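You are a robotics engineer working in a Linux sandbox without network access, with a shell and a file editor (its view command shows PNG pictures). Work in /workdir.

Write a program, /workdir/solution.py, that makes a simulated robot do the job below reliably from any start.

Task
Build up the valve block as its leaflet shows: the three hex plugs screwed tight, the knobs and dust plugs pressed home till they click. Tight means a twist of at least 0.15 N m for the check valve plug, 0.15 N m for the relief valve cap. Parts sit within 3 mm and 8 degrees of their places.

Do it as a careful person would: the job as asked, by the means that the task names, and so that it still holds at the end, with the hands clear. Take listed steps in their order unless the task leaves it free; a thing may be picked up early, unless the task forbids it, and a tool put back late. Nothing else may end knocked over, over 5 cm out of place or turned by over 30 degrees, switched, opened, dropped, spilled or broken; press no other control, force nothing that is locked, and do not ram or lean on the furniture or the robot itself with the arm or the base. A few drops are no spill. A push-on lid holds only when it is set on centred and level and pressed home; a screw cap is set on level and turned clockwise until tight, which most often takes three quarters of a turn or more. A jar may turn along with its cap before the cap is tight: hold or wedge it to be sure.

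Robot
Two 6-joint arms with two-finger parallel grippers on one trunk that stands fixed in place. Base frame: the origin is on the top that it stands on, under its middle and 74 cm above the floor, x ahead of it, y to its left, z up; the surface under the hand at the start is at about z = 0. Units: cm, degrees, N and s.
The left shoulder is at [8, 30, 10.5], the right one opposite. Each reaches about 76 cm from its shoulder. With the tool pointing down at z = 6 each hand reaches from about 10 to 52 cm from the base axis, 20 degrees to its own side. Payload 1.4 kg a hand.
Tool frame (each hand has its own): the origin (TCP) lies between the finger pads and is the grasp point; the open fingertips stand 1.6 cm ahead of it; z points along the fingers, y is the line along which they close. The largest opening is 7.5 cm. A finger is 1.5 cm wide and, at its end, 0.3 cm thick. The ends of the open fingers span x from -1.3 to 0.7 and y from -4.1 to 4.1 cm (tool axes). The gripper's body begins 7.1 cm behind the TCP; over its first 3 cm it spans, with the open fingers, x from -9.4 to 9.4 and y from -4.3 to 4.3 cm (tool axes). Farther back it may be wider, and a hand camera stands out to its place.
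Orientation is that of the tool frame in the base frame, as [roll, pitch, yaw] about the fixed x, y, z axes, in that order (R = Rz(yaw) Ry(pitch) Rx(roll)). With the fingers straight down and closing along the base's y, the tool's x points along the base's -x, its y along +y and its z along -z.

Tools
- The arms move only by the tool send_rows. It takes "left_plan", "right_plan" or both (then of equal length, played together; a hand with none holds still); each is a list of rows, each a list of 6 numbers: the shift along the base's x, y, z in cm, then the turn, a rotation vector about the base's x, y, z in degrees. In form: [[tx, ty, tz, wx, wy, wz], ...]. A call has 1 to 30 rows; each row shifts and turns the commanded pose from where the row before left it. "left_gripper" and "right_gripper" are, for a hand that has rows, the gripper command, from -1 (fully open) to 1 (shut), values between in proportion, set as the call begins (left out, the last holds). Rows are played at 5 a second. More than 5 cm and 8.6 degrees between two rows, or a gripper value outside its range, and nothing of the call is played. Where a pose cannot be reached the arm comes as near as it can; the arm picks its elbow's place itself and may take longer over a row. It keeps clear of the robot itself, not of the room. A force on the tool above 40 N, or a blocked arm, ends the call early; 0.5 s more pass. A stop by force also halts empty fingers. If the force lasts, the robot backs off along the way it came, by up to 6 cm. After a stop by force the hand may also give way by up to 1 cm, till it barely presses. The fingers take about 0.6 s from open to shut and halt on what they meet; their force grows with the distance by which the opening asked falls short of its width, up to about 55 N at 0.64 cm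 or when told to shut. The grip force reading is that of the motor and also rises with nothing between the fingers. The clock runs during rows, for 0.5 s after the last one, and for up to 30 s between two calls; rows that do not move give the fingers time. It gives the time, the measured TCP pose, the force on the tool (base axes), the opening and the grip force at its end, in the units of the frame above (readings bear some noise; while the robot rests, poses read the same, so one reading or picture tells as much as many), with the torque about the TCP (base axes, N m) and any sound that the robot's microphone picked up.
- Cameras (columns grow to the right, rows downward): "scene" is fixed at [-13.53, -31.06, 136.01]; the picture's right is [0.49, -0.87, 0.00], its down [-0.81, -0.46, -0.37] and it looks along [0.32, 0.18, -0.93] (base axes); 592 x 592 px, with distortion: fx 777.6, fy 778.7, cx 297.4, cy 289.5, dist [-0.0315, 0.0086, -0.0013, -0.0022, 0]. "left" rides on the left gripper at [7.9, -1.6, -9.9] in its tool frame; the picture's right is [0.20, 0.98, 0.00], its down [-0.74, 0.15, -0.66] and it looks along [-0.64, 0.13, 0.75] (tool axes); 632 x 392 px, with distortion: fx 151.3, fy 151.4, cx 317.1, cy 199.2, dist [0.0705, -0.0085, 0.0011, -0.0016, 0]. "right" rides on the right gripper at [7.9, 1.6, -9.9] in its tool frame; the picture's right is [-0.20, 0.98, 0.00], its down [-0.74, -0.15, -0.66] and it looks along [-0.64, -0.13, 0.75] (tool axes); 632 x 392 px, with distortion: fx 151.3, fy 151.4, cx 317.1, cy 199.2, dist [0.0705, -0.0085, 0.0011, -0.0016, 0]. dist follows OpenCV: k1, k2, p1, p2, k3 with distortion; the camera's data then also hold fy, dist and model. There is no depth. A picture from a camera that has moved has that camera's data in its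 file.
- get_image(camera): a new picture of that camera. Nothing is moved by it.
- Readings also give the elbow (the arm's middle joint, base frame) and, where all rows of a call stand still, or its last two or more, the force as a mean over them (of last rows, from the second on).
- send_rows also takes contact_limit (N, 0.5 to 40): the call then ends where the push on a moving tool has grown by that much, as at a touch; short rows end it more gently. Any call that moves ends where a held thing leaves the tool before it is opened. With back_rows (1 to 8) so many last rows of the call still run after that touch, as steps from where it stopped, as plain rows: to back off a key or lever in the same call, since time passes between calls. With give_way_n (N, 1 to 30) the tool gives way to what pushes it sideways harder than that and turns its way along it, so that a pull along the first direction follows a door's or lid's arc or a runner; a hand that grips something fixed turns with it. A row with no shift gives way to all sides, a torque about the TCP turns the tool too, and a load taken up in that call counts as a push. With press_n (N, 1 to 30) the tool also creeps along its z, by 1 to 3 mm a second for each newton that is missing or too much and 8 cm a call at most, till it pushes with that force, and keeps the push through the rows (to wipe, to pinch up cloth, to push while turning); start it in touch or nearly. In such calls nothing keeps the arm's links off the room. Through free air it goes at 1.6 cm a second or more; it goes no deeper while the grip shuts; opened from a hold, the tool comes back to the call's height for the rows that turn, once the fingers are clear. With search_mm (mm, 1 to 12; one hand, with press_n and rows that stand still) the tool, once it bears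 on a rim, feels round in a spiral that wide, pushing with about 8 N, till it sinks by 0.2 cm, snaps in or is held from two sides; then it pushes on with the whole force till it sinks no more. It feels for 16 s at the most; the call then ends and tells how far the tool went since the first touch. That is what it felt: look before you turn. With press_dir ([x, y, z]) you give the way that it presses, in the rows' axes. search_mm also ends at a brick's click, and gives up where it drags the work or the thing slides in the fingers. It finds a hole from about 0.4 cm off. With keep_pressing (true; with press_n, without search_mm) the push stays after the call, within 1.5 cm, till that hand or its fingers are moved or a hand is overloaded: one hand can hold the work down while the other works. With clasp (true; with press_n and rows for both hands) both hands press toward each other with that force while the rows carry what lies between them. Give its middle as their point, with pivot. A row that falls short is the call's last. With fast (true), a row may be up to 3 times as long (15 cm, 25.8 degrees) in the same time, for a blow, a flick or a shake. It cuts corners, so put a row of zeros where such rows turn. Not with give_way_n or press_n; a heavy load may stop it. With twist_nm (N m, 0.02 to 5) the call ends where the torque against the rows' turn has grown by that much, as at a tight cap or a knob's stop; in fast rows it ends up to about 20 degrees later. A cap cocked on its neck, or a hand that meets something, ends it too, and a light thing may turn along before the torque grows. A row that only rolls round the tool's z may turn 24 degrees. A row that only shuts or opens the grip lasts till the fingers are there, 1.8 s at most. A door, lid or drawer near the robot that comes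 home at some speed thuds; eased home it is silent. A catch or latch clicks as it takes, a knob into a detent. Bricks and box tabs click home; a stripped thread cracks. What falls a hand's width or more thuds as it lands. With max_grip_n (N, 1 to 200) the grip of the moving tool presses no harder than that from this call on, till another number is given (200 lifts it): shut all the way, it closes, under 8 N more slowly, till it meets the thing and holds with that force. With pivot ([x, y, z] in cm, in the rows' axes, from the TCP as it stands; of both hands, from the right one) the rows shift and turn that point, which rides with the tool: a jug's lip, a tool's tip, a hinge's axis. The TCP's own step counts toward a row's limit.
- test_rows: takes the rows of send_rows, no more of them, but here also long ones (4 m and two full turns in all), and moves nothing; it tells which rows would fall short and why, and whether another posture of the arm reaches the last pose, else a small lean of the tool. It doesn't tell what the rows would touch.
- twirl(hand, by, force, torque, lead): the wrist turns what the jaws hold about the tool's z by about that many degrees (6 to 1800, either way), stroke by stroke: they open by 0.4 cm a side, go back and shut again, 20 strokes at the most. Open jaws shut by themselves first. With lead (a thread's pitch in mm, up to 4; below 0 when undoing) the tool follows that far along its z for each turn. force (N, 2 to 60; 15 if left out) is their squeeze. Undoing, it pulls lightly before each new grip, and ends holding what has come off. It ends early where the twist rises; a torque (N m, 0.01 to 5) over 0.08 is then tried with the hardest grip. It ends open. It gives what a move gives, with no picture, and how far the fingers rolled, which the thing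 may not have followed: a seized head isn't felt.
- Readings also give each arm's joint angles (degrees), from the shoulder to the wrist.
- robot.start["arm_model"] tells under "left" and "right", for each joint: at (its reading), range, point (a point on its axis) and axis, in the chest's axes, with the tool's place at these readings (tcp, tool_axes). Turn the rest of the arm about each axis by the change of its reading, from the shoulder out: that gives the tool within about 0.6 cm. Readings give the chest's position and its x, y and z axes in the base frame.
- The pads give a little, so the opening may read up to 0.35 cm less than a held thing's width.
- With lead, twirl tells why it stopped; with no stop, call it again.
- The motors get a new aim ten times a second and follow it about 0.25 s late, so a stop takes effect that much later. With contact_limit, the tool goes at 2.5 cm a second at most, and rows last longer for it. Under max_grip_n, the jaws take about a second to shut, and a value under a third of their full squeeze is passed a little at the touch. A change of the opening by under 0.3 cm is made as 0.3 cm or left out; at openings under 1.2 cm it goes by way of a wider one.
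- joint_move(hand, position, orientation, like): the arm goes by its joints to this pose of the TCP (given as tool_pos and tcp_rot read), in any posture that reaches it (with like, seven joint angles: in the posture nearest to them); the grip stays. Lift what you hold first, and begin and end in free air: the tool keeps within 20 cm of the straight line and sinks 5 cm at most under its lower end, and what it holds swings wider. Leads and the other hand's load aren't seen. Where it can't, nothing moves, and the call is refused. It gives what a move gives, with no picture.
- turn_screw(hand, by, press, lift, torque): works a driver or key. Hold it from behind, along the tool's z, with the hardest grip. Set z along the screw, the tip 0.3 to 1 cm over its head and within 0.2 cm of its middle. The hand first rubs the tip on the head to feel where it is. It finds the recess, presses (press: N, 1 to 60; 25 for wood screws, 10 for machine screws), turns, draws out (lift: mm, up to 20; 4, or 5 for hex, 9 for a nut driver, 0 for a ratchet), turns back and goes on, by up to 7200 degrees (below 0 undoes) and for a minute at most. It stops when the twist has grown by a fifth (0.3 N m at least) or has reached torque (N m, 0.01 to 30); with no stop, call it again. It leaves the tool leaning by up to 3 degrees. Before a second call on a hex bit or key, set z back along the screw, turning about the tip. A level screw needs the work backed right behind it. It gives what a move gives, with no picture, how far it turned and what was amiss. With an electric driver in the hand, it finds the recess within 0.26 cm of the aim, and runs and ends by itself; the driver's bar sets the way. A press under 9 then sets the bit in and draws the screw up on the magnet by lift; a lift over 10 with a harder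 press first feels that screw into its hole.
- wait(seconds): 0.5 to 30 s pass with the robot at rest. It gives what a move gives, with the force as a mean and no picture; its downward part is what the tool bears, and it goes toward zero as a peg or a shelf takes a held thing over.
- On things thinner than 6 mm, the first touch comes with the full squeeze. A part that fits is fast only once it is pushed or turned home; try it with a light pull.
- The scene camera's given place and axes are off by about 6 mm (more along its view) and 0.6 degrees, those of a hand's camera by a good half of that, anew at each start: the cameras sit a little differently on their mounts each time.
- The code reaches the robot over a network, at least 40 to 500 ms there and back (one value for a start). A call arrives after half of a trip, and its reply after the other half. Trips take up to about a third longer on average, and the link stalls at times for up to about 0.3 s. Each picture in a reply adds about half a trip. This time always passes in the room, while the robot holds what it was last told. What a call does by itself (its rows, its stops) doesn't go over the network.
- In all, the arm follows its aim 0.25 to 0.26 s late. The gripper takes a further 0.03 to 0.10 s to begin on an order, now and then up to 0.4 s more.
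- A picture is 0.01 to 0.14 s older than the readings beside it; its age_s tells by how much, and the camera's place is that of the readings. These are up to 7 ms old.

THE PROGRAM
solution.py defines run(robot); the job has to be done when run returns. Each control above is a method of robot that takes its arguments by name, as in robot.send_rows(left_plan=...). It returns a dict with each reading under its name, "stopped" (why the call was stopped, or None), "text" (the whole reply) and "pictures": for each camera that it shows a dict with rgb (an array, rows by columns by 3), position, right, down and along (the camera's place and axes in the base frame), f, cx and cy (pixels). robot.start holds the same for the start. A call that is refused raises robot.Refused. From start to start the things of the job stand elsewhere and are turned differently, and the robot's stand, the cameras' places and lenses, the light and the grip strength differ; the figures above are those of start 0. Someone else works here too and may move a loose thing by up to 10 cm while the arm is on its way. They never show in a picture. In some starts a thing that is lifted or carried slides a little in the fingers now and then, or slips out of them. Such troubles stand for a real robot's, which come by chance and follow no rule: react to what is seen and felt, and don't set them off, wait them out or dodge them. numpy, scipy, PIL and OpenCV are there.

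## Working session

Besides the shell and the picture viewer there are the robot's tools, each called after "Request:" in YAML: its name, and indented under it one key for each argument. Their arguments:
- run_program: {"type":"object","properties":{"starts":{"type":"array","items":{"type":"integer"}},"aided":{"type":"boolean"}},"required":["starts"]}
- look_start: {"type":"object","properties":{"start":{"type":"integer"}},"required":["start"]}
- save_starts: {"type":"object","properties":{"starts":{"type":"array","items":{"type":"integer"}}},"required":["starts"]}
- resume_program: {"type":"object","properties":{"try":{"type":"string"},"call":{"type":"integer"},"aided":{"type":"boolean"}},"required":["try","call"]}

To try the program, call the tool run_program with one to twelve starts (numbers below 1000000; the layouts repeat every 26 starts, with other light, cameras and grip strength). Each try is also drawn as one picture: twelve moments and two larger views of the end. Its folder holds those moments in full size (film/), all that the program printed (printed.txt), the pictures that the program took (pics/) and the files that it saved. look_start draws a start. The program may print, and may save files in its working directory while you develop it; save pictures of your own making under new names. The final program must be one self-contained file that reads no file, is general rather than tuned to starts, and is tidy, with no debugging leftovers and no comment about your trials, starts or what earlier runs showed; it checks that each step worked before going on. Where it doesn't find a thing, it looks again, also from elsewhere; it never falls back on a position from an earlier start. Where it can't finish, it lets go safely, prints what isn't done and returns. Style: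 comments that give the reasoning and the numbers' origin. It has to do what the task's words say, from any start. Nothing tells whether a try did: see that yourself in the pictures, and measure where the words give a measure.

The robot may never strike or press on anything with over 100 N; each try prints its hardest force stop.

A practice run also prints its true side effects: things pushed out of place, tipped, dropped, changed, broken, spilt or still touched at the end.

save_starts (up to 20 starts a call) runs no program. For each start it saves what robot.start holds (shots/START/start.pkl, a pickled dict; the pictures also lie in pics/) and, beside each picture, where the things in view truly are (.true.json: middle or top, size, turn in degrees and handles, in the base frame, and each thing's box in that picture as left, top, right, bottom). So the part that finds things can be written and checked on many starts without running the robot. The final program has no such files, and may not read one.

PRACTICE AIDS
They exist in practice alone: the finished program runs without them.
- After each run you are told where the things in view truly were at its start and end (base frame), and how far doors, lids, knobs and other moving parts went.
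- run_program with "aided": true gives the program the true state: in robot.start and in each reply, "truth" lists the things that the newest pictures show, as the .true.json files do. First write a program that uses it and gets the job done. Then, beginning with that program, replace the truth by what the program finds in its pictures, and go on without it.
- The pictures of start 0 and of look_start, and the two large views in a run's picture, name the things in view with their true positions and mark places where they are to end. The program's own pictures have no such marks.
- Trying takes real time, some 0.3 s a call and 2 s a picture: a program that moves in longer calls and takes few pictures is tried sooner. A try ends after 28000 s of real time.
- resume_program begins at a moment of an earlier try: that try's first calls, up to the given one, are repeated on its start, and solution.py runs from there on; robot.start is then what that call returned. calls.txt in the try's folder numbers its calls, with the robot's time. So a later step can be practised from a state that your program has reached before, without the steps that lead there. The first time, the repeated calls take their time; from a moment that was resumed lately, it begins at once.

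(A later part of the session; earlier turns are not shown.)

View /workdir/v/a.png

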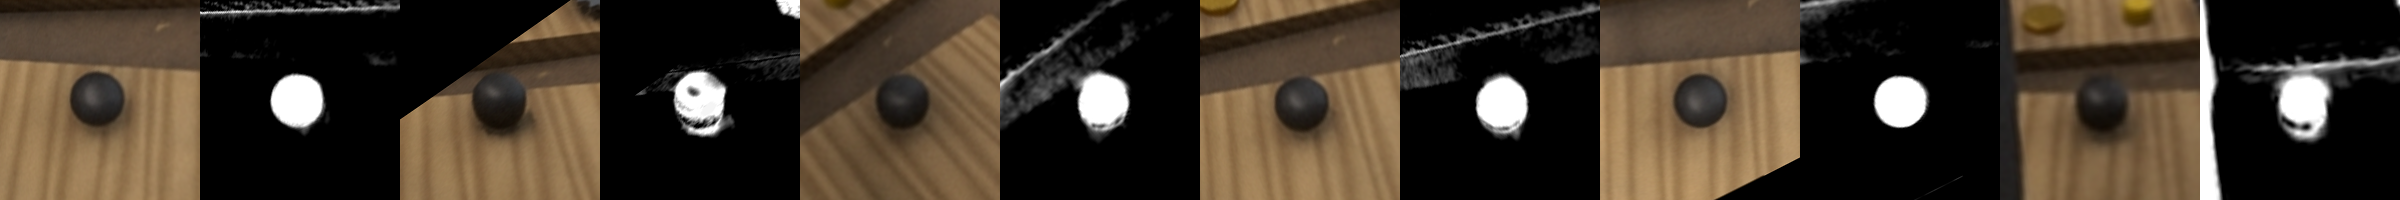

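```bash
cd /workdir && wc -l src/* && cat src/55_find.py
```

```text
   129 src/10_base.py
   454 src/20_arm.py
   299 src/30_block.py
   340 src/40_parts.py
   183 src/50_room.py
   383 src/55_find.py
   233 src/60_look.py
   508 src/70_handle.py
   353 src/80_job.py
  2882 total
# ---------------------------------------------------------------------------------------------
# Finding the trays, the leaflet and the loose parts
# ---------------------------------------------------------------------------------------------

GREYS = ("steel", "black", "rubber")
SPOOL_HOLE = np.array([8.7, 0.0, 0.0])  # in a tray's frame
PEGS = [np.array([x, y, 0.0]) for x in (-8.7, 2.9) for y in (6.2, -6.2)]


def alike(first, second):
    """Whether two colours can be taken for each other."""
    return first == second or {first, second} <= set(GREYS)


def best_of(find):
    return max(find.values(), key=lambda part: part.gain)


def bench_tint(views, block):
    """The bare bench's hue in one camera's views, taken before and behind the block."""
    spots = block.point([[x, y, -TOP] for x in (-15, -13, -11, 10, 12, 14) for y in range(-14, 15, 2)])
    samples = []
    for view in views:
        pixels = view.pixel(spots[view.holds(spots)])
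        samples.append(lookup(log_colours(view.rgb), pixels[lookup(view.hidden, pixels) == 0]))
    return np.median(np.vstack(samples), axis=0)[:2]


class Plan:
    """A colour map of all views, laid on a level plane and seen from above."""

    STEP = 0.4

    def __init__(self, room, views, colour, height):
        self.corner = np.array([4.0, room.block.origin[1] - 50])
        x, y = np.meshgrid(np.arange(0, 58, self.STEP), np.arange(0, 120, self.STEP))
        points = np.stack([x + self.corner[0], y + self.corner[1], np.full(x.shape, height)], -1)
        total, self.weight = np.zeros(x.shape), np.zeros(x.shape)
        for view in views:
            way = points - view.eye
            pixels = view.pixel(points)
            seen = view.holds(points) & (lookup(view.hidden, pixels) == 0) & ~meets_box(
                view.eye, unit(way), norm(way), room.block.origin * [1, 1, 0], room.block.axes,
                np.r_[BLOCK_HALF, TOP] + 0.3)
            weight = seen * (way[..., 2] * 400 / norm(way) ** 3) ** 2
            total += weight * lookup(colour_map(view, colour), pixels)
            self.weight += weight
        self.values = total / (self.weight + 1e-9)

    def best_fit(self, points, signs, low, high, headings):
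        """The place and heading at which the map is high at some points and low at the others."""
        signed = np.where(self.weight > 0.003, self.values - 0.5, 0).astype(np.float32)
        first, last = ((np.array(end) - self.corner) / self.STEP for end in (low, high))
        best = (-np.inf,)
        for heading in headings:
            cells = np.round((points @ turn([0, 0, heading]).T)[:, :2] / self.STEP).astype(int)
            half = np.abs(cells).max(0)
            kernel = np.zeros(2 * half[::-1] + 1, np.float32)
            np.add.at(kernel, tuple((cells + half).T[::-1]), signs)
            score = cv2.filter2D(signed, -1, kernel, borderType=cv2.BORDER_CONSTANT)
            score = score[int(first[1]):int(last[1]), int(first[0]):int(last[0])]
            cell = np.array(np.unravel_index(score.argmax(), score.shape)[::-1]) + first.astype(int)
            best = max(best, (score.max() / len(points), *(cell * self.STEP + self.corner), heading))
        return best[1:]


def tray_outline(half):
    outline = Outline()
    for side in (0, 1):
        normal, along = np.eye(3)[side], np.eye(3)[1 - side]
        run = np.linspace(-1, 1, 30)[:, None] * (half[1 - side] - 0.6) * along + TRAY_TOP * UP
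        for sign in (-1, 1):
            outline.add(run + sign * half[side] * normal, along, sign * normal, "wood")
    return outline


def fit_tray(views, half, place):
    """A tray as a box, its edges fitted to all views from a rough place (x, y, heading)."""
    outline, place = tray_outline(half), np.array(place, float)

    def posed(trial):
        return outline.posed(np.r_[trial[:2], 0], turn([0, 0, trial[2]]))

    for reach in (6, 3, 2):
        now, edges = posed(place), []
        for view in views:
            found, normal, contrast = now.search(view, reach)
            use = (view.holds(now.points) & (lookup(view.hidden, found) == 0) & (contrast > 0.06)
                   & (norm(now.points - view.eye) < 36))
            if use.any():
                edges.append((view, use, found[use], normal[use]))

        def misfit(trial):
            points = posed(trial).points
            return np.concatenate([(trial - place) * 0.3] + [
                ((view.pixel(points[use]) - found) * normal).sum(1)
                for view, use, found, normal in edges])

        place = least_squares(misfit, place, loss="cauchy", f_scale=reach / 3).x
    return np.r_[place[:2], 0], turn([0, 0, place[2]]), half


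def find_furniture(room, views):
    """Puts the three trays and the two leaflets into the room."""
    y = room.block.origin[1]
    wood, trays = Plan(room, views, "wood", TRAY_TOP), []
    for half, low, high in ((TRAY_HALF, 15, 36), (TRAY_HALF, -40, -15), (KIT_HALF, 46, 62)):
        outline = tray_outline(half)
        gaps = np.array([-2.0, -1.2, -0.4, 0.4, 1.2, 2.0])
        points = outline.points + gaps[:, None, None] * outline.outward
        place = wood.best_fit(points.reshape(-1, 3), np.repeat(-np.sign(gaps), len(outline.points)),
                              (18, y + low), (44, y + high), np.arange(-24, 25, 2))
        trays.append(fit_tray(views, half, place))
    room.trays, (middle, axes, half) = trays[:2], trays[2]
    # The other kit's parts are low along its near side, with tall shafts farther off.
    room.kit = [trays[2], (middle, axes, np.r_[half[:2] - 0.7, 4.0]),
                (middle + axes @ [0, 7, 0], axes, np.array([half[0], 6.0, 10.5]))]
    gaps = np.array([-2.0, -1.2, -0.4, 0.4, 1.2, 2.0])
    foot = np.array([[gap, side, 0] for gap in gaps for side in np.linspace(-20.5, 20.5, 60)])
    place = Plan(room, views, "pale", 0.0).best_fit(foot, np.sign(foot[:, 0]), (38, y - 14),
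                                                    (58, y + 14), np.arange(-16, 17, 1))
    room.leaflets = [room.board(*place, 22.0), room.board(middle[0] + 15, middle[1] + 22, 0, 26.0)]
    room.surveyed = True


class Finder:
    """Keeps the room's list of loose parts true to the pictures.

    A find is a spot where something lies, with the best reading of it for each kind it may be.
    """

    def __init__(self, room):
        self.room = room
        self.finds = []
        self.loose = {kind: kind.count for kind in KINDS}
        self.blanks = []  # spots at which the fingers have got nothing
        self.emptied = []  # spots from which a perched part has been taken

    def blanks_at(self, part):
        return sum(norm(part.centre - spot) < 1.5 for spot in self.blanks)

    def share_out(self):
        """Gives the kinds that are still loose to the finds that they fit best."""
        slots = [kind for kind, count in self.loose.items() for _ in range(count)]
        worth = np.array([[find[kind].gain * find[kind].match if kind in find else 0
                           for kind in slots] for find in self.finds], float)
        worth = worth.reshape(len(self.finds), len(slots))
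        for row, find in zip(worth, self.finds):
            row *= 0.5 ** self.blanks_at(best_of(find))
        self.room.parts = [self.finds[i][slots[j]] for i, j
                           in zip(*linear_sum_assignment(worth, maximize=True)) if worth[i, j] > 0]

    def patches(self, views, centre, level, colour, half, most=3, skip=None):
        """Cuts of the views that show a place best, with what cannot be told there blanked."""
        grey = colour in GREYS and level < TOP - 0.5
        probes = centre + np.vstack([np.zeros(3), 0.7 * circle(6)])
        worth = []
        for view in views:
            way = centre - view.eye
            if norm(way) < 40 and view.holds(centre, 3):
                clear = 1 - self.room.unclear(view, probes, level, grey).mean()
                if clear > 0.5:
                    worth.append((clear / norm(way), view))
        patches = []
        for _, view in sorted(worth, key=lambda pair: -pair[0])[:most]:
            patch = Patch(view, centre, half, 0.12)
            coarse = self.room.unclear(view, patch.points[::2, ::2], level, grey)
            patch.known *= 1 - cv2.resize(coarse.astype(np.float32), patch.known.shape)
            for part in self.room.parts + self.room.tall():
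                way = part.centre - view.eye
                near = norm(np.cross(unit(way), patch.ray)) * patch.range < half + part.kind.length
                if part is not skip and near and (alike(part.kind.colour, colour)
                                                  or norm(way) < patch.range):
                    patch.hide(part)
            patches.append(patch)
        return patches

    def identify(self, views, spot, level, kinds, skip=None):
        """For each of these kinds that may lie at a spot, the pose that fits the views best."""
        half = max(np.hypot(kind.length / 2, kind.radius) for kind in kinds) + 0.6
        patches = self.patches(views, np.r_[spot[:2], level + 1.1], level, kinds[0].colour, half,
                               skip=skip)
        find, shifts = {}, square(1.0, 0.1)
        # Parts mostly stand upright, so in far views any other pose has to fit clearly better.
        handicap = 0.98 if sum(patch.range < 21 for patch in patches) > 2 else 0.93

        def ranked(kind, axes, patches):
            parts = [best_place(patches, Part(kind, np.r_[spot[:2], level + kind.depth(axis)], axis),
                                shifts) for axis in axes]
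            return sorted(parts, key=lambda part: -part.gain * (part.axis[2] > 0.99 or handicap))

        for kind in kinds if patches else ():
            likely = [part.axis for part in ranked(kind, kind.resting_axes(), patches[:2])[:6]]
            part, *rivals = ranked(kind, likely + [UP] * (0 in kind.rests), patches)
            if abs(part.axis[2]) < 0.99:
                part = ranked(kind, turn(np.outer(range(-15, 16, 5), UP)) @ part.axis, patches)[0]
            part.doubtful = any(rival.gain > 0.87 * part.gain for rival in rivals
                                if abs(rival.axis[2] - part.axis[2]) > 0.1)
            find[kind] = part
        best = max([part.gain for part in find.values()], default=0)
        return {kind: part for kind, part in find.items()
                if part.gain > 0.6 * best and part.match > 0.2}

    def locate(self, views, part, reach=1.0, most=3):
        """A part whose height and axis are known, at the level shift that fits the views best."""
        half = np.hypot(part.kind.length / 2, part.kind.radius) + 0.3
        patches = self.patches(views, part.centre, self.room.level(part.centre), part.kind.colour,
                               half, most, part)
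        if not patches:
            return Part(part.kind, part.centre, part.axis)
        return best_place(patches, part, square(reach, reach / 15))

    def shows(self, view, part):
        """Whether nothing keeps a view from showing a part that lies there."""
        return bool(self.patches([view], part.centre, self.room.level(part.centre),
                                 part.kind.colour, 0.0, skip=part))

    def missing(self, kind):
        """How many loose parts of a kind have not been found."""
        return self.loose[kind] - sum(part.kind is kind for part in self.room.parts)

    def forget(self, part):
        self.finds = [find for find in self.finds if part not in find.values()]
        self.share_out()

    def find_hole(self, knob, views):
        """Tips a knob to where a view shows its hole, the only mark on it; tells if one does.

        The hole is darker than the flat round it by over 0.65, other spots by 0.35 at most.
        """
        level, options = self.room.level(knob.centre), [(0.48, None)]
        aside = square(0.9, 0.05)[:, :2]
        aside = aside[norm(aside) < 0.92]
        for patch in self.patches(views, knob.centre, level, "black", 2.0, 4, knob):
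            middle = best_place([patch], knob, square(0.8, 0.1)).at(KNOB.waist)
            light = log_colours(patch.cut(patch.view.rgb))[..., 2]
            ways = aside @ patch.plane - np.sqrt(1 - norm(aside) ** 2)[:, None] * patch.ray
            first = unit(np.cross(ways, patch.plane[0]))
            spokes = circle(8)[:, :2] @ np.stack([first, np.cross(ways, first)], 1)
            hole, flat = (sample(light, patch.project(middle + KNOB.waist * ways[:, None] + radius
                                                      * spokes)) for radius in (0.2, 0.68))
            depth = np.sort(flat, 1)[:, :3].mean(1) - hole.mean(1)
            if patch.range < 28:
                options.append((depth.max(), -ways[depth.argmax()]))
        axis = max(options, key=lambda option: option[0])[1]
        if axis is not None:
            knob.tip(axis)
            if not knob.perched:
                knob.centre[2], knob.perched = level + KNOB.depth(axis), True
        return axis is not None

    def recheck(self, part, views):
        """What fresh views make of a known part: the part anew, or None where it is gone.

        It is placed as the first view shows it. One view alone can only put it in doubt.
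        """
        old = next(find for find in self.finds if part in find.values())
        level, known = self.room.level(part.centre), views + part.views
        if part.perched:
            found = self.locate(views, part)
            found.perched = True
            find = {part.kind: found} if found.seen else {}
        else:
            kinds = [kind for kind in self.wanted() if alike(kind.colour, part.kind.colour)]
            kinds = list(dict.fromkeys([part.kind] + kinds))
            find = self.identify(views, part.centre, level, kinds, part)
            if find and norm((best_of(find).centre - part.centre)[:2]) < 0.8 and part.views:
                find = self.identify(known, part.centre, level, kinds, part)
            else:
                known = views
        # A spool mirrors its tray so well that only the fingers can tell that it is gone.
        hidden = part.kind is SPOOL and part.perched and self.blanks_at(part) < 2
        if not find and (len(views) == 1 or hidden):
            part.doubtful = True
            return part
        self.finds = [other for other in self.finds if other is not old] + [find] * bool(find)
        self.share_out()
        for fresh in find.values():
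            if fresh in self.room.parts:
                if fresh.kind is KNOB:
                    fresh.doubtful = not self.find_hole(fresh, known)
                found = self.locate(views[:1], fresh, 0.6)
                fresh.centre = found.centre if found.seen else fresh.centre
                return fresh
        return None

    def in_hand(self, arm, view, reach=0.7):
        """The held part as the hand's own camera shows it; the pads leave it little freedom."""
        held, kind = arm.load, arm.load.kind
        patch = Patch(arm.in_tool(view), held.centre, np.hypot(kind.length / 2, kind.radius), 0.08)
        patch.known *= 1 - patch.cut(np.float32(hand_mask(arm, arm.width, 1)))
        level = np.linalg.inv(arm.pose()[1])
        shifts = square(reach, 0.03)
        if kind not in RINGS:  # between the pads it cannot be off to the side
            shifts = np.outer(np.arange(-reach, reach + 0.01, 0.02), level @ unit(np.cross(
                arm.pose()[1][:, 1], UP)))
        else:
            shifts = shifts @ level.T
        return best_place([patch], held, shifts)

    def sticks_out(self, view, kind, bore, radius):
        """Whether a part's colour shows round a bore's opening, and not only down in it."""
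        for patch in self.patches([view], bore, TOP, kind.colour, 1.5):
            rim = bore + (radius + 0.05) * circle(20)
            outside = patch.known * (1 - patch.shrunk(patch.paint(patch.canvas(), rim, 100)))
            return (patch.cut(colour_map(view, kind.colour)) * outside > 0.55).sum() > 9
        return False

    def seeds(self, view, levels):
        """Spots (colour, place, level) at which the view shows something of a part's size."""
        for colour in ("red", "blue", "green", "yellow", "black", "steel"):
            mask = ((colour_map(view, colour) > 0.55) & (view.hidden == 0)).astype(np.uint8)
            _, _, stats, centres = cv2.connectedComponentsWithStats(mask)
            for area, pixel in zip(stats[1:, cv2.CC_STAT_AREA], centres[1:]):
                if not 8 <= area < 4000:
                    continue
                rays = view.ray(pixel + np.array([[0, 0], [1, 0], [0, 1]]))
                solid = norm(np.cross(rays[1] - rays[0], rays[2] - rays[0]))
                for level in levels:
                    spot = view.ground(pixel, level + 1.1)
                    size = area * solid * norm(spot - view.eye) ** 2
                    if (0.35 < size < 18 and norm(spot - view.eye) < 36 and spot[0] > -2
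                            and abs(self.room.level(spot) - level) < 1 and not self.off_limits(spot)
                            and not self.room.unclear(view, spot[None], level, colour in GREYS)[0]):
                        yield colour, spot, self.room.level(spot)

    def off_limits(self, spot):
        return any(box_distance(spot * [1, 1, 0], *box) < 0
                   for box in self.room.kit[:1] + self.room.leaflets)

    def explained(self, view, colour, spot):
        """Whether a known find of that colour lies on the view's ray through a spot."""
        ray = unit(spot - view.eye)
        for part in [best_of(find) for find in self.finds] + self.room.fitted:
            aside = norm(np.cross(part.balls()[:, :3] - view.eye, ray)).min()
            if alike(part.kind.colour, colour) and aside < part.kind.radius + 0.2:
                return True
        return False

    def wanted(self):
        """The kinds that may lie about. Spools and O-rings leave their trays only by accident."""
        return [kind for kind in KINDS if self.loose[kind] > sum(
            part.kind is kind and part.perched and not self.blanks_at(part)
            for part in self.room.parts)]

    def discover(self, views, levels=(0.0, TRAY_TOP), wanted=None):
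        """Adds the things that the views show and the list does not hold yet."""
        wanted, tried = wanted or self.wanted(), []
        for view in views:
            for colour, spot, level in self.seeds(view, levels):
                kinds = [kind for kind in wanted if alike(kind.colour, colour)]
                if kinds and not self.explained(view, colour, spot) and not any(
                        norm(spot - entry[2]) < 0.7 and alike(colour, entry[1]) for entry in tried):
                    tried.append((view, colour, spot, self.identify(views, spot, level, kinds)))
        tried = [entry for entry in tried if entry[3]]
        tried.sort(key=lambda entry: -best_of(entry[3]).gain * best_of(entry[3]).match)
        for view, colour, spot, find in tried:
            if not self.explained(view, colour, spot) and all(
                    norm(best_of(find).centre - best_of(other).centre) > 1.2
                    for other in self.finds):
                self.finds.append(find)
        self.share_out()

    def look_in_trays(self, views, thorough):
        """Spools stand in a hole of their tray, and O-rings hang on its pegs.

        After a thorough look, a spool counts as there even unseen: it is too tall to overlook.
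        """
        places = [(SPOOL, SPOOL_HOLE, 0.6)] + [(kind, peg, 2.6) for peg in PEGS for kind in RINGS]
        for (middle, axes, _), (kind, place, foot) in product(self.room.trays, places):
            part = Part(kind, middle + axes @ place + (foot + kind.length / 2) * UP)
            if any(norm(part.centre - spot) < 1.5 for spot in self.emptied + [
                    find[kind].centre for find in self.finds if kind in find]):
                continue
            found = self.locate(views, part, 0.8) if kind in self.wanted() else part
            if found.match > max(kind.least, 0.15):
                part = found
            elif kind is SPOOL and thorough:
                part.gain = part.match = 0.15
            if part.match:
                part.perched = True
                self.finds.append({kind: part})
        self.share_out()
```

```bash
cd /workdir && cat src/60_look.py && cat dev/t3.py && cat dev/lib.py
```

```text
# ---------------------------------------------------------------------------------------------
# Getting about and getting one's bearings
# ---------------------------------------------------------------------------------------------


def aimed(heading, tilt=0.0, roll=0.0):
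    """Tool axes: turned about the vertical, the fingertips tilted away from the hand's camera."""
    heading, tilt, roll = (np.asarray(angle, float)[..., None] for angle in (heading, tilt, roll))
    return turn(heading * UP) @ turn(tilt * [0, -1, 0]) @ turn(roll * [1, 0, 0]) @ DOWN


class Bench:
    """The two arms in their room: how they get about, and how they find out where they are."""

    def __init__(self, robot):
        self.robot = robot
        self.arms = [Arm(robot, "left"), Arm(robot, "right")]
        self.room = Room(self.arms)
        self.sightings = []
        self.views = []
        self.able = []  # the arms that are calibrated

    @property
    def block(self):
        return self.room.block

    def travel(self, arm, goal, opening=None, rest=4):
        """Takes an arm to a posture by a clear way, with the other arm folded away.

        An arm that is held up backs off the way it came, and keeps away from there.
        """
        for other in self.arms:
            if other is not arm and not other.folded and goal is not arm.home:
                self.travel(other, other.home, rest=1)
        for _ in range(3):
            path = np.vstack([arm.joints, self.room.route(arm, goal, max(arm.width, opening or 0))])
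            if arm.follow(path[1:], speed=15 if arm.load else 25, rest=rest, opening=opening):
                return
            arm.snags.append(arm.joints)
            way = np.vstack([np.linspace(*leg, 12, endpoint=False) for leg in zip(path, path[1:])])
            away = length(way, arm.joints)
            back = way[:away.argmin() + 1][::-1]
            arm.follow(back[:1 + (length(back, arm.joints) < 7).sum()], speed=10, free=False)
            if length(goal, arm.snags[-1]) < 4:
                break
        raise Trouble(f"the {arm.hand} arm did not get there")

    def view_from(self, arm, goal):
        """A picture from that posture or, if the arm cannot get there, from where it is."""
        with suppress(Trouble):
            self.travel(arm, goal, WIDE)
        return self.snap(arm)

    def snap(self, arm):
        """A hand's picture, with what its own hand and the rest of the robot hide in it."""
        return self.furnish(arm.picture())

    def furnish(self, view):
        view.hidden = hand_mask(view.arm, view.opening)
        bulks = [[column[4 * (arm is view.arm):] for column in arm.bulk()] for arm in self.arms]
        mast = [np.outer([0, 4, 8, 12, 16, 20], UP), np.array([5.6, 5.6, 3.5, 3.5, 3.5, 3.5])]
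        view.bulk = [np.concatenate(column) for column in zip(mast, *bulks)]
        return view

    def lookouts(self, arm, low, high, count=500, heights=(12, 16)):
        """Random postures in free air, with the TCP over that part of the bench."""
        random = self.room.random
        points = np.c_[random.uniform(low, high, (count, 2)), random.uniform(*heights, count)]
        outward = np.degrees(np.arctan2(*(points - arm.base).T[1::-1]))
        axes = turn(outward[:, None] * UP) @ turn(random.uniform(0, 30, (count, 1)) * [0, -1, 0])
        axes = axes @ aimed(random.uniform(-105, 105, count), 0, random.uniform(-8, 8, count))
        joints, reached = arm.solve(points, axes)
        joints = joints[reached]
        return joints[self.room.clearance(arm, joints, WIDE) > 1.5] if len(joints) else joints

    def sight(self, view, reaches=(4, 2.5, 1.5), spread=(0.15, 0.4)):
        """Fits a hand's view to the block, and learns from it. None if the block is not seen."""
        fitted, agree, share = self.block.fit(view, view.hidden, reaches, spread)
        if agree < 60 or share < 0.5:
            return None
        self.sightings.append((view.arm, view.motors, self.block.local(fitted.eye),
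                               self.block.axes.T @ fitted.axes))
        return fitted

    def fitted_view(self, view):
        """A view with its camera's pose fitted to the block, if it shows enough of that."""
        arm, hidden = view.arm, view.hidden.copy()
        for part in self.room.tall() + ([arm.load.posed(*arm.pose())] if arm.load else []):
            outline = part.points(part.kind.rings + [0, 0.15]).reshape(-1, 3)
            fill_hull(hidden, view.pixel(np.maximum(outline, [-99, -99, TOP])))
        fitted, agree, share = self.block.fit(view, hidden)
        return fitted if agree >= 40 and share > 0.4 else view

    def align(self, arm, point):
        """Corrects the arm by a look at the block, for that point near the hand."""
        view = self.snap(arm)
        fitted = self.fitted_view(view)
        arm.correct(fitted.eye + fitted.axes @ view.axes.T @ (point - view.eye) - point)
        return fitted

    def find_mount(self, arm):
        views = []
        for opening in (WIDE, 0.0, 2.8):
            arm.hold(5, opening)
            views.append(arm.picture())
        fit_mount(arm, views)

    def calibrate_arm(self, arm):
        """Looks at the block from six unlike postures and fits the joints' offsets to that."""
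        middle = self.block.origin[:2]
        postures = self.lookouts(arm, middle - [16, 22], middle + [12, 22], 900)
        hidden = hand_mask(arm, WIDE)
        worth = np.array([self.block.in_sight(view, hidden).sum()
                          / max(norm(view.eye - self.block.origin), 17) ** 2
                          for view in map(arm.view_from, postures)])
        if (worth > 0.2).sum() < 6:
            return False
        postures = postures[worth >= max(0.2, np.sort(worth)[-40:][0])]
        visited, good = [arm.joints], 0
        for _ in range(12):
            apart = np.min([norm((postures - joints) * [1, 1, 1, 1, 1, 0.4])
                            for joints in visited], axis=0)
            goal = postures[apart.argmax() if good else apart.argmin() if len(visited) == 1
                            else self.room.random.integers(len(postures))]
            visited.append(goal)
            view = self.view_from(arm, goal)
            self.views.append(view)
            if not (good and self.sight(view, (7, 5, 3, 2, 1.5), (0.5, 1.0))):
                found = spot_block(view, hidden)
                if found is None:
                    continue
                block, fitted = found
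                self.sightings.append((arm, view.motors, block.local(fitted.eye),
                                       block.axes.T @ fitted.axes))
            calibrate(self.arms, self.block, self.sightings)
            good += 1
            if good == 6:
                break
        return good >= 3

    def find_block(self):
        """The block, roughly: from the pictures at hand, or else by looking about."""
        found = spot_block(View(self.robot.start["pictures"]["scene"]))
        for attempt in range(16):
            if found:
                return found[0]
            arm = self.arms[attempt % 2]
            postures = self.lookouts(arm, [14, -40], [30, 40], 200)
            target = [26, (0, -10, 10, -25, -20, 25, 30, -35)[attempt // 2], TOP]
            hidden = hand_mask(arm, WIDE)
            probe = Block(*target[:2], 0)
            worth = [probe.in_sight(view, hidden).sum() / max(norm(view.eye - target), 24) ** 2
                     for view in map(arm.view_from, postures)]
            found = spot_block(self.view_from(arm, postures[np.argmax(worth)]), hidden)
        raise Trouble("the block was not found")

    def bearings(self):
        for arm in self.arms:
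            self.find_mount(arm)
        self.room.block = self.find_block()
        for arm in sorted(self.arms, key=lambda arm: norm(arm.base - self.block.origin)):
            if self.calibrate_arm(arm):
                self.able.append(arm)
        for view in self.views:
            view.eye, view.axes = view.arm.camera(view.motors + view.arm.offsets)
        for arm in self.able:
            arm.tint = bench_tint([view for view in self.views if view.arm is arm], self.block)
        self.views = [view for view in self.views if view.arm in self.able]
        for view in self.views:
            view.cache.clear()

    def ground_seen(self, view, hidden, cells):
        """Which cells of the bench a view shows from near enough and steeply enough."""
        way = cells - view.eye
        good = view.holds(cells, 12) & (norm(way) < 33) & (-way[:, 2] > 0.55 * norm(way))
        good &= lookup(hidden, view.pixel(cells)) == 0
        for share in (0.3, 0.65, 1.0):  # the block may be in the way
            point = cells - way * share * (TOP - cells[:, 2:]) / -way[:, 2:]
            good &= (np.abs(self.block.local(point)[:, :2]) > BLOCK_HALF + 0.2).any(1)
        return good

    def survey(self, middle=None, radius=np.inf, views=()):
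        """Yields new views till they and the given ones show that part of the bench."""
        x, y = np.meshgrid(np.arange(2, 52, 1.5), np.arange(-47, 43, 1.5) + self.block.origin[1])
        cells = np.c_[x.ravel(), y.ravel(), np.ones(x.size)]
        cells = cells[(np.abs(self.block.local(cells)[:, :2]) > BLOCK_HALF + 0.8).any(1)]
        if middle is None:
            cells = cells[cells[:, 0] > 4]
        else:
            cells = cells[norm((cells - middle)[:, :2]) < radius]
        for arm in self.arms:
            cells = cells[norm(cells - arm.base) > 6]
        if not len(cells):
            return
        unseen = np.ones(len(cells), bool)
        hidden = {arm: hand_mask(arm, WIDE, 8) for arm in self.able}
        for view in views:
            unseen &= ~self.ground_seen(view, hidden[view.arm], cells)
        nearest = np.array([norm(cells - arm.base) for arm in self.able]).argmin(0)
        for arm in sorted(self.able, key=lambda arm: -norm(arm.joints - arm.home)):
            own = nearest == self.able.index(arm)
            if (own & unseen).sum() < 3:
                continue
            postures = self.lookouts(arm, cells[own, :2].min(0) - 10, cells[own, :2].max(0) + 10,
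                                     800)
            sees = np.array([self.ground_seen(arm.view_from(joints), hidden[arm], cells)
                             for joints in postures]).reshape(-1, len(cells))
            while (gain := (sees & unseen & own).sum(1)).max(initial=0) >= 3:
                best = (gain / (norm(postures - arm.joints) + 300)).argmax()
                view = self.view_from(arm, postures[best])
                unseen &= ~(self.ground_seen(view, hidden[arm], cells) | sees[best])
                yield view

    def look_at(self, part, unlike=()):
        """A near view of a part from a free posture, if possible from another side than these."""
        level, grey = self.room.level(part.centre), part.kind.colour in GREYS
        probes = part.centre + np.vstack([np.zeros(3), part.kind.radius * circle(6)])
        options = []
        for arm in self.able:
            hidden = hand_mask(arm, WIDE, 6)
            for joints in self.lookouts(arm, part.centre[:2] - 14, part.centre[:2] + 14, 300,
                                        (level + 5, 14)):
                view = arm.view_from(joints)
                view.hidden, view.bulk = hidden, ((), ())
                way = view.eye - part.centre
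                if view.holds(probes, 25).all():
                    clear = 1 - self.room.unclear(view, probes, level, grey).mean()
                    fresh = min([0.8] + [norm(unit(way) - unit(other.eye - part.centre))
                                         for other in unlike])
                    options.append((clear ** 3 * (0.3 + fresh) / max(norm(way), 15), arm, joints))
        if not options:
            raise Trouble(f"there is no view of the {part.kind.name}")
        return self.view_from(*max(options, key=lambda option: option[0])[1:])
from lib import *
r=Run((33,196)); r.vd={n:d for n,d in r.vd.items() if n<=30}; b=bench(r); V=[v for v in b.views if v.opening>7 and v.eye[2]>14]; find_furniture(b.room,V); F=Finder(b.room)
F.look_in_trays(V,True)
p=np.array([32.8,33.9,3.1]); ims=[]
for v in V:
    if v.holds(p) and norm(v.eye-p)<36:
        S=[(c,s.round(1),l) for c,s,l in F.seeds(v,(0,TRAY_TOP)) if norm(s-p)<3]
        print(v.number,norm(v.eye-p).round(),S,[F.explained(v,c,s) for c,s,l in S])
        ims.append(crop(v,p,5,200)); m=copy.copy(v); m.rgb=np.uint8(255*np.dstack([colour_map(v,'black')]*3)); ims.append(crop(m,p,5,200))
print({k.name:(q.centre.round(1),round(q.gain,1),round(q.match,2)) for k,q in F.identify(V,p,TRAY_TOP,[k for k in F.wanted() if k.colour in GREYS]).items()})
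print([(q.kind.name,q.centre.round(1),round(q.match,2)) for q in b.room.parts])
cv2.imwrite('/workdir/v/a.png',np.hstack(ims)[:,:,::-1])
import glob,sys
_src=''.join(open(f).read()+'\n\n' for f in sorted(glob.glob('/workdir/src/*.py')))
open('/workdir/dev/_all.py','w').write(_src)
from _all import *
from util import mont,pics
import pickle
np.set_printoptions(linewidth=200,suppress=True,precision=2)
def start(s): return pickle.load(open(f'/workdir/shots/{s%26}/start.pkl','rb'))
def rpy(a): return Rotation.from_euler('xyz',a,degrees=True).as_matrix()
import os
class Run:
    def __init__(s,name):
        if isinstance(name,tuple): name=f'{name[0]:03d}_start{name[1]}'
        s.name=name; s.dir=f'/workdir/runs/{name}'; s.__dict__.update(pickle.load(open(s.dir+'/log.pkl','rb')))
        s.files=[f for f in sorted(os.listdir(s.dir+'/pics'),key=lambda f:int(f.split('_')[0])) if f.endswith('.png') and not f.startswith('000_')]
        s.picrep=[e for e in s.log if e[0]=='get_image']; s.files=s.files[len(s.files)-len(s.picrep):]
        e=s.extra
        while 'from' in e:
            d=pickle.load(open(f"/workdir/runs/{e['from'][0]}/log.pkl",'rb')); s.start=d['start']; e=d['extra']
        s.arms={h:Arm(s,h) for h in('left','right')}
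        for h,t in s.extra.get('tint',{}).items(): s.arms[h].tint=t
        if 'offsets' in s.extra:
            for h,a in s.arms.items(): a.offsets=s.extra['offsets'][h]; a.mount=s.extra['mount'][h]; a.shift=s.extra.get('shift',{}).get(h,np.zeros(3))
            s.block=Block(*s.extra['block'])
        s.vd={v['number']:v for v in s.views}
    def rgb(s,n): return np.ascontiguousarray(cv2.imread(s.dir+'/pics/'+s.files[n-1])[:,:,::-1])
    def view(s,n,final=True):
        p=dict(list(s.picrep[n-1][2]['pictures'].values())[0]); p['rgb']=s.rgb(n); v=View(p); v.number=n
        if n in s.vd:
            d=s.vd[n]; v.arm=s.arms[d['hand']]; v.motors=d['motors']; v.opening=d['opening']; v.truth=d['truth']
            v.eye,v.axes=v.arm.camera(v.motors+v.arm.offsets) if final else (d['eye'],d['axes'])
        return v
def crop(v,p,half=2.6,size=110,up=UP):
    """virtual pinhole view centred on p, world-up upright"""
    z=unit(p-v.eye); x=unit(np.cross(z,up)); y=np.cross(z,x); g=np.linspace(-half,half,size)
    P=p+g[None,:,None]*x+g[:,None,None]*y; px=v.pixel(P).astype(np.float32)
    return cv2.remap(v.rgb,px[...,0],px[...,1],cv2.INTER_CUBIC)
def things(r):
    T=[]
    for d in r.views:
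        for t in (d['truth'] or []):
            if not any(t['name']==u['name'] and norm(np.array(t['centre'])-u['centre'])<1 for u in T): T.append(t)
    return T
def bench(r):
    """Bench with the run's final calibration and all views furnished"""
    b=Bench.__new__(Bench); b.arms=list(r.arms.values()); b.room=Room(b.arms); b.room.block=r.block; b.views=[]; b.able=b.arms
    for n,d in r.vd.items():
        last=[e for e in r.log[:d['call']] if 'left_tool_pos' in e[2]]
        for a in b.arms:
            if last: a.read(last[-1][2])
        b.views.append(b.furnish(r.view(n)))
    for a in b.arms: a.tint=bench_tint([v for v in b.views if v.arm is a],r.block)
    return b
RUNS=[(9,4),(9,12)]+[(10,s) for s in (26,34,41,43,45,50)]
class _NoRobot:
    def test_rows(s,**k): return {'text':'ok'}
def snapshot(run,n,cls=None):
    import _all
    class U(pickle.Unpickler):
        def persistent_load(s,p):
            if p[0]=='robot': return _NoRobot()
            if p[0]=='kind': return next(k for k in KINDS if k.name==p[1])
            return getattr(_all,p[1])
    job,t=U(open(f'/workdir/runs/{run}/snap_{n}.pkl','rb')).load()
    return job,t
def show(patch,part,size=150):
    """picture+overlay | colour | edges"""
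    im=patch.cut(patch.view.rgb).astype(np.float32); im=np.clip(im*min(150/np.median(im),2.0),0,255); e=patch.clues(part.kind)/patch.step**2
    z=lambda a:cv2.resize(np.clip(a,0,255).astype(np.uint8),(size,size),interpolation=cv2.INTER_CUBIC)
    d=cv2.resize(patch.drawing(part),(size,size),interpolation=cv2.INTER_LINEAR); ed=cv2.Canny((d*100).astype(np.uint8),60,100)>0
    a=z(im); o=a.copy(); o[ed]=(0,255,0)
    c=z(np.dstack([(e[...,0]+part.kind.faint)*255]*2+[(e[...,0]+part.kind.faint)*255*patch.known])); g=z(np.dstack([np.hypot(e[...,1],e[...,2])*255]*3))
    return [a,o,c,g]
_B={}
def scene(rn):
    if rn not in _B:
        r=Run(rn); b=bench(r); V=[v for v in b.views if v.opening>7 and v.eye[2]>14]; find_furniture(b.room,V); _B[rn]=(r,b,V,Finder(b.room))
    return _B[rn]
Grip.__new__.__defaults__=(0,0,0,0)
```

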